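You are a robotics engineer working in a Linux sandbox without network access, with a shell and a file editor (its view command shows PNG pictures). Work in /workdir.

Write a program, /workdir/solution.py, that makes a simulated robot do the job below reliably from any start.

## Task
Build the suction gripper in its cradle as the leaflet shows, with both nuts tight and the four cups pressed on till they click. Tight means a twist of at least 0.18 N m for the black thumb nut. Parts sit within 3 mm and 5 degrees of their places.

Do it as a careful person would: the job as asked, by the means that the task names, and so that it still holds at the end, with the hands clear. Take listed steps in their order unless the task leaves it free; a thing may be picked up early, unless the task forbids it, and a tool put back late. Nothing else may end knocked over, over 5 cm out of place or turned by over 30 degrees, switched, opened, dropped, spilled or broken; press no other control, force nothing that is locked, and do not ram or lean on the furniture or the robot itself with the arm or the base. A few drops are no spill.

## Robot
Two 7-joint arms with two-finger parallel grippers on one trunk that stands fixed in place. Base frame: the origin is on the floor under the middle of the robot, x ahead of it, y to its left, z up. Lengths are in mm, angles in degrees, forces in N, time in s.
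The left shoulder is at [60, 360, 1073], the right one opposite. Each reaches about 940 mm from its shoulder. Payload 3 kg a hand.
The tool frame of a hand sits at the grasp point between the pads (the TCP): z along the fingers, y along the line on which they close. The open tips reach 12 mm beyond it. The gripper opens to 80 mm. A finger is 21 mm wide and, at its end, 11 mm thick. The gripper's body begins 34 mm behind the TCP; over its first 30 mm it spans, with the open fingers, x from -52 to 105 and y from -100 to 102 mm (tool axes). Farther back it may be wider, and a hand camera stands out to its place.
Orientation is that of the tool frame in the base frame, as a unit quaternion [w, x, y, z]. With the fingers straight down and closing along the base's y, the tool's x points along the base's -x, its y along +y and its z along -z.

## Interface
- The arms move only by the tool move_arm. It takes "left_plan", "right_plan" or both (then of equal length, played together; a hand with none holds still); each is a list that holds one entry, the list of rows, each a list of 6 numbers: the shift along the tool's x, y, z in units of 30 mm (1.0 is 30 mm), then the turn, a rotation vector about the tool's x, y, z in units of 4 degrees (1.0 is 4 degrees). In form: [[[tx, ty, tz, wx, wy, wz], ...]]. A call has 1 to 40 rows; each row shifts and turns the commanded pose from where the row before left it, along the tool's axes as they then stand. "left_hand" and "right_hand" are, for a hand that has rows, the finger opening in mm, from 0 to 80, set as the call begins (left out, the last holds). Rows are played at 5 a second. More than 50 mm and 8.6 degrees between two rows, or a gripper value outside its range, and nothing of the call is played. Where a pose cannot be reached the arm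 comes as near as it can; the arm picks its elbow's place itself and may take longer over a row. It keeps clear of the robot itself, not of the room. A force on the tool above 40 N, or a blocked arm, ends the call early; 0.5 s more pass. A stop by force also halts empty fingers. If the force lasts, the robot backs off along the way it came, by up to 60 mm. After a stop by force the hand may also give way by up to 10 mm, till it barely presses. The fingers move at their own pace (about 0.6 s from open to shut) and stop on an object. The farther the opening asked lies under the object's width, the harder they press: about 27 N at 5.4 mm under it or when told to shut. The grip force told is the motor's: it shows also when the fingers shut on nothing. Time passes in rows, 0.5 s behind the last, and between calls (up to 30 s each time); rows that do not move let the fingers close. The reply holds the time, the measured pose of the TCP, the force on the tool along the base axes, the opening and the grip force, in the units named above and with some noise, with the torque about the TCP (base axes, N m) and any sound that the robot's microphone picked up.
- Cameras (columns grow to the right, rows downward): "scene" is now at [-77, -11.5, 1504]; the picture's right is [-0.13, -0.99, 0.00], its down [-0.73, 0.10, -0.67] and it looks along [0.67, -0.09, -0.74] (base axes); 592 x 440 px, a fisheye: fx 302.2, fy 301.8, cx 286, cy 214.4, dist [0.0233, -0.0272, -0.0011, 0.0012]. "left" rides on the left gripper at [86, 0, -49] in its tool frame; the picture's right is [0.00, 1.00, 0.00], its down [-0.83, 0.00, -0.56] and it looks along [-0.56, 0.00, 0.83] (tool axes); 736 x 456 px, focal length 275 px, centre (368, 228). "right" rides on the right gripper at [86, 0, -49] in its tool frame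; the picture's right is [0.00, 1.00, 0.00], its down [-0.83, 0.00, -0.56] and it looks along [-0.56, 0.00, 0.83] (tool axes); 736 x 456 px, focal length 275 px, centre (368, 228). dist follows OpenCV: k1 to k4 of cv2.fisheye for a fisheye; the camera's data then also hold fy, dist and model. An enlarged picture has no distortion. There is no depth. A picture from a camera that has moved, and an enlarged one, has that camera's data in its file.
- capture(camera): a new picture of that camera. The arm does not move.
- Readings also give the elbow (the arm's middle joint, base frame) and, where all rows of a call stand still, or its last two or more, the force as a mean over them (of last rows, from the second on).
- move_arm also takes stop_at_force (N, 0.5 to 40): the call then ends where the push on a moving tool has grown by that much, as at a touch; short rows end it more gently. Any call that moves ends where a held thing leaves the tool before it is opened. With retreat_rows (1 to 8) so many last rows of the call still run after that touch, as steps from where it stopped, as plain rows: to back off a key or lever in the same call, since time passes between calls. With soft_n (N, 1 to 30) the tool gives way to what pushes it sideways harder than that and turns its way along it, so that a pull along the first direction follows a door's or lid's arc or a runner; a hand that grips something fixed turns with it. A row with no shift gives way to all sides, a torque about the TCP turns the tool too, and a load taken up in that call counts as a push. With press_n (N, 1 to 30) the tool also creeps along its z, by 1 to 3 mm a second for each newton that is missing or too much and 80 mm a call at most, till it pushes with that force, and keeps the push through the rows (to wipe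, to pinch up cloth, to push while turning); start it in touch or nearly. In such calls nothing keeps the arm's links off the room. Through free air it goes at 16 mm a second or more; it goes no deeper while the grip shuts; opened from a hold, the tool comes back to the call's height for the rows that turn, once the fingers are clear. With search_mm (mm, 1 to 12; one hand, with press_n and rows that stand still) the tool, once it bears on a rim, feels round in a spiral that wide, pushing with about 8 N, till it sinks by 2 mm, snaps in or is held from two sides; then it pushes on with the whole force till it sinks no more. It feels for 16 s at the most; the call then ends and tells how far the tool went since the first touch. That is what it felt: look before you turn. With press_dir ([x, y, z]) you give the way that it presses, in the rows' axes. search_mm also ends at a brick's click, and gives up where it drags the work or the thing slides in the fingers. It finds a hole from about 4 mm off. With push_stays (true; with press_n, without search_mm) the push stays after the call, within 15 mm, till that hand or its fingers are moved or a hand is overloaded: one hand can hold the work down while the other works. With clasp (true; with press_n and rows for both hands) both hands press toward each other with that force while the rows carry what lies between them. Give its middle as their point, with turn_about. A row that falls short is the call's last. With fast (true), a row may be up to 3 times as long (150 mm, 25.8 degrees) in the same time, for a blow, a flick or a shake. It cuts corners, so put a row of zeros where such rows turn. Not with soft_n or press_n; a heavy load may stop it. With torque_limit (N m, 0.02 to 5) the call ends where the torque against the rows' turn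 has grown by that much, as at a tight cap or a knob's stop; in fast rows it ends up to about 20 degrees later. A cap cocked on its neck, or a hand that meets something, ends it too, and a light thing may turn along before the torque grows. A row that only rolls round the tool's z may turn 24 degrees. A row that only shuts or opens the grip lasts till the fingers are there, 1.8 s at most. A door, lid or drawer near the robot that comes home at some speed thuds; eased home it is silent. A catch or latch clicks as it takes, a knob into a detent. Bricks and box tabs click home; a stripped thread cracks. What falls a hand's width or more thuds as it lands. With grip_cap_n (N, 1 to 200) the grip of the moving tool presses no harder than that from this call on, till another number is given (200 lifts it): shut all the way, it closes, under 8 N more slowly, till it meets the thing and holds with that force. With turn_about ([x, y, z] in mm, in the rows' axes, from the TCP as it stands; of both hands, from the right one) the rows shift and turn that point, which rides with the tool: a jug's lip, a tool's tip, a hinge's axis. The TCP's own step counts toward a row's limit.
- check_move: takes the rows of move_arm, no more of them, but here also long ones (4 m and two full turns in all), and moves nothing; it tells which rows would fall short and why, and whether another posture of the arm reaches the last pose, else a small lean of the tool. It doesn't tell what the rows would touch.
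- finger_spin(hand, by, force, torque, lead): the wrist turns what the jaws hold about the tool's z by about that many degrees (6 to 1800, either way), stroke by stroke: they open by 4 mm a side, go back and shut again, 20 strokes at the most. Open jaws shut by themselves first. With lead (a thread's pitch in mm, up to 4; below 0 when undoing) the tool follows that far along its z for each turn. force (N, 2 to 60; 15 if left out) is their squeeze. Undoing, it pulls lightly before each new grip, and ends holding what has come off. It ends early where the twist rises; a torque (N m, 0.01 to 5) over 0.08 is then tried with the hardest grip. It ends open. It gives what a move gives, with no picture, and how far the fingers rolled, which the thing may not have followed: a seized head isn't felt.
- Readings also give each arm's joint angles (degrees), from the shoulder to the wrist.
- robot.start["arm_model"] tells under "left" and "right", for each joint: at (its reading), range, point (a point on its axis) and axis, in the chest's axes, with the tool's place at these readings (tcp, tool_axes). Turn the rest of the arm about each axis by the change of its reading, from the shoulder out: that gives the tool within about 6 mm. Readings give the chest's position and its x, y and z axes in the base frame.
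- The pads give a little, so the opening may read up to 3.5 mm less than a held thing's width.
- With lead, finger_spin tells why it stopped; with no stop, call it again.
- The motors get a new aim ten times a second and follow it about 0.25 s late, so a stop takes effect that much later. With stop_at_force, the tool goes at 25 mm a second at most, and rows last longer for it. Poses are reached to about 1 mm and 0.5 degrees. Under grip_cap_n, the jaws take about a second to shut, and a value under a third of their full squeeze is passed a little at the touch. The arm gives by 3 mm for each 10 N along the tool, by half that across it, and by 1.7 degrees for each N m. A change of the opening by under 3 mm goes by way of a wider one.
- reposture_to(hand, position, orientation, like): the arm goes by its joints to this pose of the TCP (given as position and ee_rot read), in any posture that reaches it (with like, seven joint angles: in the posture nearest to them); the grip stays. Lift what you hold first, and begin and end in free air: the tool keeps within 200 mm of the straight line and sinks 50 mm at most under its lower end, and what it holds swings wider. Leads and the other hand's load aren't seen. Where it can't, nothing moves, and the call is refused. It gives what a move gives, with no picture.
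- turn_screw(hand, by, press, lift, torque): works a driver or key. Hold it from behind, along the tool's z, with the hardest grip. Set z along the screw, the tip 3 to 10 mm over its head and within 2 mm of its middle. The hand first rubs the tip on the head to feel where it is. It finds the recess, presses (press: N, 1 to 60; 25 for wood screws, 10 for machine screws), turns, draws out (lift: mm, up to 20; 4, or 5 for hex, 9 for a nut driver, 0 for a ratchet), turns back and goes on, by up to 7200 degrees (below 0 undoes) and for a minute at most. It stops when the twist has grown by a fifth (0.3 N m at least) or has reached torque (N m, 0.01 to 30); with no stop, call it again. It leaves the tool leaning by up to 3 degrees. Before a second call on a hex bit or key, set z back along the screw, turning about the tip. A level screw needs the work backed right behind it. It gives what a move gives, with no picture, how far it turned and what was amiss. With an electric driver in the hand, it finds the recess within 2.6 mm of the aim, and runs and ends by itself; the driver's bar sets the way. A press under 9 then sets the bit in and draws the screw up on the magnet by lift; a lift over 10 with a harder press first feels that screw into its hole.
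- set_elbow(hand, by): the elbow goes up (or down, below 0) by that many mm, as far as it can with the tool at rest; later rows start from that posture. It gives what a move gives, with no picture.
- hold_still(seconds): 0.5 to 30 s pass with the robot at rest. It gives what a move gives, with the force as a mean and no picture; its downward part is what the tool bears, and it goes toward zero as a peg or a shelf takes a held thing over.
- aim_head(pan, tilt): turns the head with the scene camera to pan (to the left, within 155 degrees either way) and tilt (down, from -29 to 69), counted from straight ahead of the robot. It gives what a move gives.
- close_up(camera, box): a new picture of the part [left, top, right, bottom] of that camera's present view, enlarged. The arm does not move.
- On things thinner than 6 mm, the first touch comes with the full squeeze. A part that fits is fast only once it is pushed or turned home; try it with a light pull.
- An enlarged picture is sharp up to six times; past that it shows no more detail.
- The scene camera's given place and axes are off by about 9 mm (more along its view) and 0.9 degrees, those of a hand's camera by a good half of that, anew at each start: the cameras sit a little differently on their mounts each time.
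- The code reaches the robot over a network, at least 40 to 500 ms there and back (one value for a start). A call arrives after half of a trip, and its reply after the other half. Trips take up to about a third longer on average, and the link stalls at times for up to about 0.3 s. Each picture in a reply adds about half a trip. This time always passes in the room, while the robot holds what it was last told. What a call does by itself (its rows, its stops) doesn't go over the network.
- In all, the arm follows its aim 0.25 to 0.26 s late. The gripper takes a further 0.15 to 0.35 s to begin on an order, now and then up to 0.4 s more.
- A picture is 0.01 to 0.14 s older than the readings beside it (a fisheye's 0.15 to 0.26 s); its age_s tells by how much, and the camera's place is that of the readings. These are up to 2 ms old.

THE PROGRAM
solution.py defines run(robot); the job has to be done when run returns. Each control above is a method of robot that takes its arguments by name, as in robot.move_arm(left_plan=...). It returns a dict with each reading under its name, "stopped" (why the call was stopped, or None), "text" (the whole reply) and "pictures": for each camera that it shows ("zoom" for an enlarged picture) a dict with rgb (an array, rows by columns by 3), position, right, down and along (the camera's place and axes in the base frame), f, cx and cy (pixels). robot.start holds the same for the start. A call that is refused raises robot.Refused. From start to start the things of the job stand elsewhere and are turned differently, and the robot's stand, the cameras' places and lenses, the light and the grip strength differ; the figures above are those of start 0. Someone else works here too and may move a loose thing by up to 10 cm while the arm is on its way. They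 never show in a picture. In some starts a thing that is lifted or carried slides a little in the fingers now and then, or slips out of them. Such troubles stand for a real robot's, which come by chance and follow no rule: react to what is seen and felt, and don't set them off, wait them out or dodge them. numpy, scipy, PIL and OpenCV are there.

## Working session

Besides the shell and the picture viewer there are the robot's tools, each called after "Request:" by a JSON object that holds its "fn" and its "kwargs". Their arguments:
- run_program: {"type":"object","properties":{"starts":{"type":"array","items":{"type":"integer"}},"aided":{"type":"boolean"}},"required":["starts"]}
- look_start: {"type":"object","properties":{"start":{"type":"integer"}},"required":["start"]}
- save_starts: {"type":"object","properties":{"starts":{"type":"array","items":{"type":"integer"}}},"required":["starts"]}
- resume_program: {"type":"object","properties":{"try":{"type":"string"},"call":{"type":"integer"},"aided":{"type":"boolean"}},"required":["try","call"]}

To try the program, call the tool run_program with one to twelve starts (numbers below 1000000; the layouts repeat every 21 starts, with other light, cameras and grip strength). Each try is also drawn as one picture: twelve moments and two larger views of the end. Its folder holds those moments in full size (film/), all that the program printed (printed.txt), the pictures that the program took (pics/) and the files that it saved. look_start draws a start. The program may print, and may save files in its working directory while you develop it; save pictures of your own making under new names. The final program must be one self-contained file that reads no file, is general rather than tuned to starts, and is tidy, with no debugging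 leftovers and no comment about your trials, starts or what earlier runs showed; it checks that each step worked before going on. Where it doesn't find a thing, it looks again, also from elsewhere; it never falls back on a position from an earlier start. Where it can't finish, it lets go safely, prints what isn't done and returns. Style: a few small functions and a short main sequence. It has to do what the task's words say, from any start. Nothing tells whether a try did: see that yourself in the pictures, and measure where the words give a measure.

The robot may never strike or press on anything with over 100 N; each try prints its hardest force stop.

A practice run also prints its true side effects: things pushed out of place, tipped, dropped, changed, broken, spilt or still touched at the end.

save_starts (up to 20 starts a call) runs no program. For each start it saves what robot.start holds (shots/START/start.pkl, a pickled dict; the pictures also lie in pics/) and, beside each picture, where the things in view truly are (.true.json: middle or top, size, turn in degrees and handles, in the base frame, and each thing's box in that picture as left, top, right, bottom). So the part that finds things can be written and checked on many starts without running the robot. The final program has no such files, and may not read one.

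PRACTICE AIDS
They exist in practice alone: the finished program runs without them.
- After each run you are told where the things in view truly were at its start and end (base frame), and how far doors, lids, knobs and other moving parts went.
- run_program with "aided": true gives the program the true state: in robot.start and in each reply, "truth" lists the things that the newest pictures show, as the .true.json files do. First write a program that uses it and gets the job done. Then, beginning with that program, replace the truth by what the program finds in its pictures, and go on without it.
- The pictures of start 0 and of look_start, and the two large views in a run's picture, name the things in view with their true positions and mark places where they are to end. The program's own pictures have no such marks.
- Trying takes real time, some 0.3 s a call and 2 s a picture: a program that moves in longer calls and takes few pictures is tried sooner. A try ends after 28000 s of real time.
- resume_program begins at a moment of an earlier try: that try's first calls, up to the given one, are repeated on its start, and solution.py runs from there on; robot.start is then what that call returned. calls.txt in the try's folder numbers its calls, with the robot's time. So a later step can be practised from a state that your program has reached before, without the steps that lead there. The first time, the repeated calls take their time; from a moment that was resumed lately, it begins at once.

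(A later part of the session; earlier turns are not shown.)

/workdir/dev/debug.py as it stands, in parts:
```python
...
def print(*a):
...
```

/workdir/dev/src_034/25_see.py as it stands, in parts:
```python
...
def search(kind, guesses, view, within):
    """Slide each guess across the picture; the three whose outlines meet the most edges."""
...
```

```bash
cd /workdir; grep -v "^ *[0-9]* c[0-9]* p[0-9]* \[[^]]*\] *\(scan\|found\)" runs/031_start120/log.txt | cut -c1-200 | sed -n '/PLAN\|plan/,$p' | head -90; grep -n "log(" dev/src/*.py | grep -v "np.log" | cut -c1-220 | tail -22
```

```text
 361 c108 p52 [w572 r291 u86] PLAN cup right [ 756. -152.] from 904,-222 t0 e80 lean29 roll-39 slack19 open56
 367 c110 p53 [w577 r296 u87] unmoved 0.84 [-0.5   0.16 -0.16] T:cup 904,-223,756 t0
 371 c112 p53 [w580 r298 u87] grasp [0.57 0.33 0.18] None
 373 c113 p53 [w581 r300 u87] shut 36.60 20.40 [-0.20 0.30 -0.10]
 382 c115 p53 [w591 r309 u87] set down [ 756. -152.  740.] [ 1.05 -0.01 -0.1 ] 0.00 stopped
 396 c121 p55 [w607 r320 u90] locate cup 0.93 2 [ 756.87 -152.24  755.17] 0.15 T:cup 757,-152,756 t0
 406 c122 p55 [w613 r325 u90] PLAN cup bar left (0,-78,44) from 637,-159 t0 e31 lean9 roll50 slack48 open40
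 417 c126 p57 [w624 r335 u91] seat 0.86 [-0.25  0.11  0.05]
 424 c128 p58 [w629 r341 u91] unmoved 0.70 [-0.17  0.12  0.27] T:bar 638,-160,760 t0
 428 c130 p58 [w633 r344 u91] grasp [-0.62  0.46 -0.26] None
 429 c131 p58 [w635 r346 u91] shut 21.20 21.10 [-0.60 1.20 2.00]
 436 c133 p59 [w645 r354 u93] load 0.67 [ 0.24 -0.16 -0.76 -0.19  0.03 -0.14] [712.79 -66.13 841.41] T:bar 713,-66,841 t0 0.35
 444 c136 p59 [w653 r362 u93]   felt [-0.83 -0.21  2.  ] [0.80 1.10 -0.90] stopped
 462 c142 p61 [w671 r377 u95] on_pin cup bar 0.78 [ -1.42 -78.03  44.46] 0.07 0.13 T:bar 713,-66,804 t0
 462 c142 p61 [w672 r377 u96] PLAN cup bar left (0,78,44) from 661,199 t0 e32 lean9 roll78 slack194 open40
 473 c146 p63 [w681 r386 u96] seat 0.83 [ 0.21  0.04 -0.21]
 481 c148 p64 [w687 r392 u96] unmoved 0.75 [-0.18 -0.44  0.24] T:bar 661,200,760 t0
 485 c150 p64 [w690 r395 u96] grasp [ 0.17 -0.2   0.42] None
 486 c151 p64 [w691 r396 u96] shut 21.70 20.50 [-0.10 -0.30 -1.30]
 492 c153 p65 [w701 r404 u98] load 0.63 [ 0.79 -0.15 -0.54 -0.19 -0.07 -0.05] [713.28  89.68 840.79] T:bar 713,90,840 t0 0.39
 501 c156 p65 [w709 r412 u98]   felt [-0.39 -0.43  2.69] [0.00 0.10 0.10] stopped
 518 c162 p67 [w729 r428 u100] on_pin cup bar 0.79 [-0.73 77.88 43.9 ] 0.41 -0.03 T:bar 713,90,804 t0
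 518 c162 p67 [w729 r428 u101] PLAN thumb nut left (0,78,56) from 814,149 t0 e12 lean0 roll-44 slack11 open45
 529 c166 p69 [w737 r435 u101] seat 0.88 [ 0.21 -0.01 -0.18]
 533 c168 p70 [w742 r439 u101] unmoved 0.79 [-0.22  0.23  0.04] T:nut 814,149,748 t0
 537 c170 p70 [w744 r441 u101] grasp [ 0.75 -0.   -0.3 ] None
 538 c171 p70 [w745 r443 u101] shut 27.10 21.00 [0.00 0.10 -0.40]
 545 c173 p71 [w755 r451 u102] load 0.88 [-0.15 -0.16 -0.57 -0.06 -0.5  -0.  ] [713.94  90.19 830.27] T:nut 714,90,830 t0 0.46
 551 c176 p71 [w761 r457 u102]   felt [-0.07 -0.32  6.06] [0.20 0.10 0.10] stopped
 554 c178 p71 [w765 r461 u102]   pulled 1.60 4.50
 621 c180 p71 [w832 r528 u102] spin 1040.00 None [713.3  89.7 817.5]
 684 c181 p71 [w899 r595 u102] spin 900.00 None [713.4  90.  815.6]
 733 c182 p71 [w955 r651 u103] spin 391.00 the twist at the wrist rose to the torque asked for [713.4  90.1 815.9]
 746 c187 p73 [w969 r664 u103] on_pin thumb nut 0.84 [ 0.05 78.59 55.6 ] 0.16 0.10 T:nut 714,91,804 t0
 752 c188 p73 [w972 r667 u104] PLAN thumb nut right (0,-78,56) from 775,-417 t0 e15 lean0 roll-10 slack76 open45
 763 c192 p75 [w982 r677 u104] seat 0.85 [ 0.46  0.51 -0.11]
 769 c194 p76 [w987 r681 u104] unmoved 0.82 [-0.24 -0.13 -0.28] T:nut 775,-417,748 t0
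 773 c196 p76 [w990 r684 u104] grasp [-0.32  0.41  0.1 ] None
 775 c197 p76 [w992 r686 u104] shut 27.10 21.00 [0.50 0.60 0.70]
 788 c200 p77 [w1010 r703 u105] load 0.80 [-0.02 -0.1  -0.22 -0.16 -0.24 -0.  ] [714.34 -65.39 828.02] T:nut 714,-65,828 t1 0.46
 793 c203 p77 [w1017 r710 u105]   felt [ 0.16 -0.16  7.07] [-0.80 0.20 -0.50] stopped
 796 c205 p77 [w1022 r715 u105]   pulled 0.60 3.70
 862 c207 p77 [w1088 r780 u105] spin 1040.00 None [713.2 -65.6 816.6]
 926 c208 p77 [w1163 r856 u106] spin 900.00 None [712.1 -65.2 814.2]
 969 c209 p77 [w1214 r907 u106] spin 209.00 the twist at the wrist rose to the torque asked for [713.2 -65.8 813.8]
 982 c214 p79 [w1227 r919 u106] on_pin thumb nut 0.86 [ -0.63 -77.29  56.01] 0.16 -0.03 T:bar 713,-65,804 t0
 982 c214 p79 [w1228 r919 u107] PLAN sleeve right (-60,78,56) from 564,221 t0 e7 lean0 roll-4 slack24 open34
 993 c218 p81 [w1237 r928 u107] seat 0.85 [-0.34  1.73  0.1 ]
 997 c220 p82 [w1241 r932 u107] unmoved 0.91 [ 0.14 -0.34 -0.22] T:eve 564,221,749 t0
1001 c222 p82 [w1244 r935 u107] grasp [-0.19 -0.    0.1 ] None
1003 c223 p82 [w1246 r937 u107] shut 14.70 20.80 [0.20 -0.10 0.40]
1011 c225 p83 [w1257 r947 u108] load 0.91 [-0.15 -0.07  0.21  0.01 -0.2   0.  ] [653.6   91.33 847.79] T:eve 654,91,848 t0 0.55
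1020 c228 p83 [w1267 r958 u108]   felt [ 0.76 -0.22  0.34] [0.00 -0.50 2.50] None
1036 c234 p85 [w1282 r971 u109] on_pin sleeve 0.80 [-59.72  79.25  55.97] 0.20 -0.03 T:eve 654,91,805 t0
1043 c235 p85 [w1287 r976 u110] PLAN sleeve left (60,78,56) from 627,277 t0 e11 lean0 roll38 slack216 open34
1054 c239 p87 [w1297 r985 u111] seat 0.84 [ 0.12 -0.55 -0.11]
1060 c241 p88 [w1302 r990 u111] unmoved 0.88 [ 0.16  0.04 -0.07] T:eve 628,278,749 t0
1065 c243 p88 [w1305 r992 u111] grasp [ 0.22 -0.9  -0.9 ] None
1066 c244 p88 [w1306 r994 u111] shut 15.20 21.10 [0.50 0.00 0.40]
1077 c247 p89 [w1318 r1005 u112] load 0.94 [-0.12 -0.22 -0.34 -0.05 -0.46 -0.  ] [774.02  89.85 850.24] T:eve 774,90,850 t0 0.54
1086 c250 p89 [w1327 r1014 u112]   felt [-0.09  0.04  0.04] [0.20 0.30 2.60] None
1102 c256 p91 [w1341 r1027 u113] on_pin sleeve 0.82 [60.24 77.98 55.44] 0.25 0.10 T:eve 774,90,805 t0
1102 c256 p91 [w1342 r1027 u113] PLAN sleeve left (-60,-78,56) from 587,262 t0 e14 lean0 roll-4 slack253 open34
1112 c260 p93 [w1351 r1036 u114] seat 0.83 [-1.25  1.85 -0.14]
1118 c262 p94 [w1356 r1041 u114] unmoved 0.92 [-0.13  0.09 -0.19] T:eve 588,263,749 t0
1122 c264 p94 [w1359 r1043 u114] grasp [-0.04 -0.22 -0.4 ] None
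1124 c265 p94 [w1361 r1045 u114] shut 15.50 21.10 [-0.60 -0.40 0.30]
1138 c268 p95 [w1377 r1060 u115] load 0.94 [-0.11 -0.17 -0.28 -0.1  -0.09  0.  ] [652.43 -64.67 849.38] T:eve 653,-64,849 t0 0.52
1147 c271 p95 [w1387 r1070 u115]   felt [ 0.31 -0.33  0.08] [-1.10 0.60 1.00] stopped
1163 c277 p97 [w1401 r1083 u116] on_pin sleeve 0.81 [-60.72 -76.43  55.61] 0.24 0.10 T:eve 653,-64,805 t0
1163 c277 p97 [w1401 r1083 u116] PLAN sleeve left (60,-78,56) from 884,259 t0 e58 lean20 roll36 slack20 open34
1173 c281 p99 [w1410 r1091 u117] seat 0.86 [-0.69  0.05 -0.31]
1179 c283 p100 [w1416 r1097 u117] unmoved 0.84 [0.16 0.06 0.02] T:eve 885,260,749 t0
1184 c285 p100 [w1418 r1100 u117] grasp [-1.01 -0.01 -0.09] None
1185 c286 p100 [w1420 r1101 u117] shut 14.00 20.70 [-0.40 -0.30 0.20]
1198 c289 p101 [w1438 r1118 u119] load 0.87 [-0.47 -0.05 -1.12 -0.    0.46  0.  ] [773.67 -65.92 851.62] T:eve 774,-66,851 t1 0.32
1204 c292 p101 [w1445 r1124 u119]   felt [ 0.32 -0.24 27.11] [-1.40 0.20 -0.60] stopped
1209 c293 p101 [w1454 r1133 u119]   pushed [ 0.62 -0.64  0.31] [-1.70 1.60 3.70]
1225 c299 p103 [w1470 r1148 u120] on_pin sleeve 0.82 [ 59.95 -78.97  55.45] 0.12 0.10 T:eve 774,-67,805 t0
1232 c300 p103 [w1476 r1153 u121] PLAN cup right (60,-78,74) from 756,-152 t0 e5 lean0 roll13 slack68 open56
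1244 c304 p105 [w1486 r1163 u122] seat 0.80 [-0.07 -0.31 -0.21]
1248 c306 p106 [w1491 r1167 u122] unmoved 0.93 [-0.33 -0.13  0.04] T:cup 757,-152,756 t0
1253 c308 p106 [w1494 r1170 u122] grasp [ 0.07 -0.36  0.4 ] None
1254 c309 p106 [w1495 r1171 u122] shut 36.40 20.80 [-0.10 -0.70 -0.20]
1260 c311 p107 [w1504 r1178 u124] load 0.88 [ 0.04 -0.24 -0.35  0.36 -0.23 -0.  ] [773.59 -66.56 856.2 ] T:cup 774,-66,856 t1 0.42
1267 c314 p107 [w1511 r1186 u124]    ! heard: snap
1267 c314 p107 [w1511 r1186 u124]   felt [ 0.16 -0.02  0.9 ] [-0.40 -0.20 0.00] stopped
1269 c315 p107 [w1515 r1189 u124]   press 12 {} [774.1 -66.4 840.2] [-5.50 -1.90 12.50]
1286 c321 p109 [w1528 r1201 u125] on_pin cup 0.88 [ 60.56 -78.06  74.24] 0.05 -0.03 T:cup 774,-66,830 t0
1286 c321 p109 [w1528 r1201 u126] PLAN cup right (-60,-78,74) from 586,-249 t0 e8 lean0 roll3 slack254 open56
dev/src/50_look.py:81:    log("locate", kind.name, score, len(views), where and where.apply(kind.middle), where and tilt(where.R[:, 2]), truth(part.middle))
dev/src/50_look.py:96:    log("on build", kind.name, score, where and where.apply(kind.middle), where and tilt(where.R[:, 2]), where and truth(where.apply(kind.middle)))
dev/src/50_look.py:105:    log("unmoved", score, where.apply(part.kind.middle) - part.middle, truth(part.middle))
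dev/src/50_look.py:121:    log("load", score, held.way_to(tool.inverse() @ where), where.apply(kind.middle), truth(tool.p), slid)
dev/src/50_look.py:134:    log("on_pin", kind.name, score, hand.cradle.inverse().apply(where.p), tilt(where.R[:, 2]), bearing(where.R[:, 0]), truth(where.apply(kind.middle)))
dev/src/50_look.py:144:    log("seat", score, seat.inverse().apply(where.apply(tip)) - tip)
dev/src/60_steps.py:11:        log("bump", hand.pose.p - hold.tool.p, hand.reading("contact_force"), hand.reading("moment"))
dev/src/60_steps.py:15:    log("grasp", hold.tool.inverse().apply(hand.pose.p), hand.reply["stopped"])
dev/src/60_steps.py:19:    log("shut", hand.reading("opening"), hand.reading("finger_force"), hand.reading("contact_force"))
dev/src/60_steps.py:38:            log("set down", spot, (hand.pose @ hand.load.held).p - target.p, tilt(target.R[:, 2]), hand.reply["stopped"] and "stopped")
dev/src/60_steps.py:52:    log("swept", shift, hand.pose.p - tools.p[-1], hand.reading("contact_force"), hand.reply["stopped"])
dev/src/60_steps.py:61:    log("  press", force, options, hand.pose.p, hand.reading("contact_force"))
dev/src/60_steps.py:68:    log("  felt", hand.pose.p - tool.p, hand.reading("contact_force"), hand.reply["stopped"] and "stopped")
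dev/src/60_steps.py:78:    log("  pulled", rise, pull)
dev/src/60_steps.py:103:            log("  pushed", hand.pose.p - tool.p, hand.reading("contact_force"))
dev/src/60_steps.py:130:        log("spin", hand.reply["fingers rolled"], stopped, hand.pose.p)
dev/src/60_steps.py:216:            log("RESURVEY", [(part.kind.name[-3:], part.middle[:2].round().astype(int).tolist(), round(part.score, 2), round(part.tilt)) for part in bench.loose])
dev/src/60_steps.py:261:    log("PLAN", part.kind.name, hand.name, plan.seat or ("RAKE" if plan.stroke else plan.spot[:2]), "from %d,%d t%d e%d lean%d roll%d slack%d open%d" % (*part.middle[:2], part.tilt, plan.effort, t
```

```bash
cd /workdir; cat > dev/offsets.py <<'E'
import glob,re,sys,numpy as np
np.set_printoptions(precision=1,suppress=True,linewidth=200)
rows=[]
for d in sorted(sum((glob.glob(f'/workdir/runs/{r}_start*') for r in sys.argv[1:]),[])):
    L=open(d+'/log.txt').read().split('\n')
    if not any('is built' in l for l in L): continue
    got={}
    for l in L:
        m=re.search(r'on_pin (cup bar|thumb nut|sleeve|cup) ([\d.]+) \[([^\]]*)\] (\S+) (\S+)',l)
        if m and float(m[2])>.5:
            p=np.array(m[3].split(),float)
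            key=(m[1],int(np.sign(p[0])) if abs(p[0])>30 else 0,int(np.sign(p[1])))
            got[key]=(p[:2]-(60*key[1],78*key[2]),float(m[5]))
    try:
        y0=[got['cup bar',0,s][1] for s in (-1,1)]
        y1=[np.degrees((got['sleeve',1,s][0][1]-got['sleeve',-1,s][0][1])/120) for s in (-1,1)]
        y2=[np.degrees((got['cup',1,s][0][1]-got['cup',-1,s][0][1])/120) for s in (-1,1)]
        beam=np.degrees(-(got['thumb nut',0,1][0][0]-got['thumb nut',0,-1][0][0])/156)
        worst=max((np.linalg.norm(v[0]),k) for k,v in got.items())
    except KeyError: continue
    rows.append([*y0,*y1,*y2,beam,worst[0]])
    if worst[0]>2.3: print(d[-12:],np.array(rows[-1]),worst[1])
R=np.array(rows); print(len(R)); print('mean',R.mean(0)); print('sd',R.std(0)); print('min',R.min(0)); print('max',R.max(0))
print(np.percentile(R[:,-1],[50,75,90,95,100]))
print(np.corrcoef(R[:,:2].ravel(),R[:,4:6].ravel())[0,1])
print(np.sort(R[:,4:6].ravel()))
E
python3 dev/offsets.py 022 023 024 026 027 028 029 030 031
```

```text
/022_start47 [-0.3  0.4 -1.1 -0.2 -1.2 -1.2 -0.6  2.5] ('cup', 1, -1)
/022_start51 [ 0.1  0.3 -0.1  0.6  0.3  1.  -0.4  2.4] ('cup', 1, 1)
/022_start54 [-0.3 -0.6 -1.1  0.7 -1.6  0.2 -0.   2.6] ('cup', -1, -1)
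/023_start56 [ 0.5  0.9 -2.3  0.2 -1.7  0.3 -0.3  3.4] ('sleeve', -1, -1)
/023_start59 [ 0.4  1.2 -0.8 -0.4 -1.5 -0.7 -0.3  2.4] ('cup', 1, -1)
/023_start62 [ 0.8  0.1 -0.3 -0.4 -0.8 -0.6 -0.1  2.4] ('cup', 1, 1)
/023_start63 [-0.3 -0.5 -1.5  0.5 -1.5 -0.7  0.   3. ] ('cup', 1, -1)
/023_start65 [ 0.1  0.1  0.5  2.1  0.2  0.8 -0.6  2.8] ('sleeve', -1, 1)
/024_start71 [ 0.3  0.4 -1.4  0.  -1.2 -0.8 -0.   3.2] ('sleeve', 1, -1)
/024_start74 [ 0.  -0.1 -1.8 -1.3 -0.9 -0.9 -0.4  3. ] ('sleeve', 1, -1)
/024_start78 [-0.  -1.  -1.1 -0.9 -0.2 -1.   0.1  2.5] ('sleeve', 1, 1)
/026_start90 [ 0.5  0.4 -2.  -0.1 -2.1 -0.9 -0.   3.1] ('cup', 1, -1)
027_start104 [ 0.5 -0.  -1.7 -1.1 -1.5 -0.7 -0.3  2.9] ('sleeve', 1, -1)
027_start105 [-0.1 -0.9 -1.  -0.3 -0.9  0.1 -0.4  2.3] ('sleeve', 1, -1)
028_start108 [-0.1 -0.6 -1.9 -1.7 -1.1 -1.1  0.2  2.9] ('sleeve', -1, 1)
028_start110 [ 1.1  0.2 -1.3 -0.5 -1.4 -1.  -0.8  2.4] ('cup', -1, -1)
028_start116 [ 0.1  0.4 -0.9 -0.7 -0.1 -0.5 -0.2  2.5] ('sleeve', -1, -1)
029_start114 [ 0.1  0.4 -2.  -0.1 -0.3 -0.5 -0.5  2.8] ('sleeve', -1, -1)
031_start122 [ 0.2 -0.6 -1.5 -0.2 -1.  -0.2 -0.6  2.4] ('sleeve', -1, -1)
74
mean [ 0.2 -0.  -0.6 -0.1 -0.3 -0.2 -0.2  2. ]
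sd [0.4 0.4 0.7 0.7 0.7 0.6 0.2 0.5]
min [-0.5 -1.1 -2.3 -1.7 -2.1 -1.2 -0.8  1.1]
max [1.2 1.2 1.4 2.1 1.5 1.1 0.2 3.4]
[1.8 2.3 2.8 3.  3.4]
-0.04019483882824994
[-2.1 -1.7 -1.6 -1.5 -1.5 -1.5 -1.4 -1.2 -1.2 -1.2 -1.2 -1.2 -1.1 -1.1 -1.1 -1.1 -1.1 -1.  -1.  -1.  -1.  -1.  -1.  -1.  -0.9 -0.9 -0.9 -0.9 -0.9 -0.8 -0.8 -0.8 -0.8 -0.8 -0.8 -0.8 -0.7 -0.7 -0.7
 -0.7 -0.7 -0.7 -0.7 -0.7 -0.7 -0.7 -0.6 -0.6 -0.6 -0.6 -0.6 -0.5 -0.5 -0.5 -0.5 -0.5 -0.4 -0.4 -0.4 -0.4 -0.4 -0.4 -0.4 -0.4 -0.4 -0.4 -0.3 -0.3 -0.3 -0.3 -0.3 -0.3 -0.3 -0.3 -0.3 -0.3 -0.3 -0.2
 -0.2 -0.2 -0.2 -0.2 -0.2 -0.2 -0.2 -0.2 -0.2 -0.2 -0.2 -0.2 -0.2 -0.2 -0.1 -0.1 -0.1 -0.1 -0.1 -0.  -0.  -0.   0.   0.   0.   0.   0.   0.   0.1  0.1  0.1  0.1  0.1  0.1  0.1  0.2  0.2  0.2  0.2
  0.3  0.3  0.3  0.3  0.3  0.3  0.4  0.4  0.4  0.4  0.4  0.4  0.4  0.4  0.4  0.5  0.5  0.6  0.6  0.7  0.7  0.7  0.8  0.8  0.8  0.9  1.   1.   1.1  1.1  1.5]
```

```bash
cd /workdir; cat > dev/yaws.py <<'E'
import glob,json,sys,re,numpy as np,collections
stat=collections.Counter(); fin=[]
for d in sorted(sum((glob.glob(f'/workdir/runs/{r}_start*') for r in sys.argv[1:]),[])):
    L=open(d+'/log.txt').read()
    if 'is built' not in L: continue
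    marks={int(m[1]):{'cup bar':'B','thumb nut':'N','sleeve':'S','cup':'C'}[m[2]]+('+' if float(m[3].split()[1])>0 else '-') for m in re.finditer(r' p(\d+) \[[^\]]*\] on_pin (cup bar|thumb nut|sleeve|cup) [\d.]+ \[([^\]]*)\]',L)}
    seq={-1:[],1:[]}; beam=[]; last={}
    for m in map(json.loads,open(d+'/views.jsonl')):
        if not m['cradle']: continue
        cy=m['cradle'][0][1]
        for t in m['truth'] or []:
            if t['name']=='cup bar' and t['centre'][2]==804: last[1 if t['centre'][1]>cy else -1]=int((t['yaw']%180)-90)
            if 'beam' in t['name']: last[0]=int(t['yaw']%180-90)
        if m['n'] in marks:
            for s in (-1,1):
                if s in last and marks[m['n']][1]==('+' if s>0 else '-'): seq[s].append((marks[m['n']][0],last[s]))
            beam.append(last.get(0))
    for s in (-1,1):
        dd={k:v for k,v in seq[s]}
        if len(dd)==4: stat['B',dd['B']]+=1; stat['N',dd['N']]+=1; stat['S',dd['S']]+=1; stat['C',dd['C']]+=1; stat['N-B',dd['N']-dd['B']]+=1; stat['C-N',dd['C']-dd['N']]+=1
        if any(abs(v)>1 for k,v in seq[s]): print(d[-12:],s,' '.join(f'{k}{v}' for k,v in seq[s]),'beam',beam)
for k in sorted(stat): print(k,stat[k])
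E
python3 dev/yaws.py 022 023 024 026 027 028 029 030 031
```

```text
/022_start49 -1 B0 N1 S1 S1 C1 C2 beam [0, 0, 0, 0, 0, 0, 0, 0, 0, 0, 0, 1]
/022_start52 -1 B0 N1 S2 S2 C2 C2 beam [0, 0, 0, 0, 0, 0, 0, 0, 0, 0, 0, 0]
/023_start56 -1 B0 N-1 S-1 S-2 C-2 C-1 beam [0, 0, 0, 0, 0, 0, 0, 0, 0, 0, 0, 0]
/023_start63 -1 B-1 N-2 S-1 S-2 C-1 C-2 beam [0, 0, 0, 0, 0, 0, 0, 0, 0, 0, 0, 0]
/023_start65 1 B0 N1 S1 S2 C1 C1 beam [0, 0, 0, 0, 0, 0, 0, 0, 0, 0, 0, 0]
/026_start90 -1 B0 N0 N-1 S-2 S-2 C-2 C-1 beam [0, 0, 0, 0, 0, 0, 0, 0, 0, 0, -1, 0, -1]
027_start104 -1 B0 N-1 N-1 N-1 S-1 S-1 S-2 C-2 C-1 C-1 beam [0, 0, 0, 0, 0, 0, 0, 0, 0, 0, 0, 0, 0, 0, 0, 0, 0]
028_start108 -1 B0 N-1 S-1 S-1 S-1 S-2 C-1 C-1 beam [0, 0, 0, 0, 0, 0, 0, 0, 0, 0, 0, 0, 0, 0]
028_start108 1 B0 N-2 S-2 S-2 C-1 C-2 beam [0, 0, 0, 0, 0, 0, 0, 0, 0, 0, 0, 0, 0, 0]
031_start130 1 B0 N-1 S-2 S-2 C-1 C-1 C-2 beam [0, 0, 0, 0, 0, 0, 0, 0, 0, 0, 0, 0, 0, 0]
('B', -1) 8
('B', 0) 130
('B', 1) 8
('C', -2) 3
('C', -1) 46
('C', 0) 78
('C', 1) 17
('C', 2) 2
('C-N', -1) 25
('C-N', 0) 89
('C-N', 1) 32
('N', -2) 2
('N', -1) 53
('N', 0) 72
('N', 1) 19
('N-B', -2) 2
('N-B', -1) 56
('N-B', 0) 66
('N-B', 1) 22
('S', -2) 7
('S', -1) 46
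('S', 0) 76
('S', 1) 15
('S', 2) 2
```

```bash
cd /workdir; md5sum solution.py runs/034_start144/solution.py runs/035_start164/solution.py; cat runs/03[45]_start*/printed.txt | sort | uniq -c; grep -nE "open\(|truth|aided|pickle|import (os|sys|json)" solution.py
```

```text
3d61b2573c76f912cfa3e2e841ec5716  solution.py
3d61b2573c76f912cfa3e2e841ec5716  runs/034_start144/solution.py
3d61b2573c76f912cfa3e2e841ec5716  runs/035_start164/solution.py
     21 The suction gripper is built.
      2 Trying again: the cup bar has been moved.
      1 Trying again: the cup bar has slid too far in the fingers.
      2 Trying again: the cup has been moved.
      1 Trying again: the cup has left the fingers.
      2 Trying again: the hand met something beside the sleeve.
      1 Trying again: the sleeve has been moved.
      3 Trying again: the sleeve has left the fingers.
      2 Trying again: the thumb nut did not go onto its pin.
      2 Trying again: the thumb nut has been moved.
```

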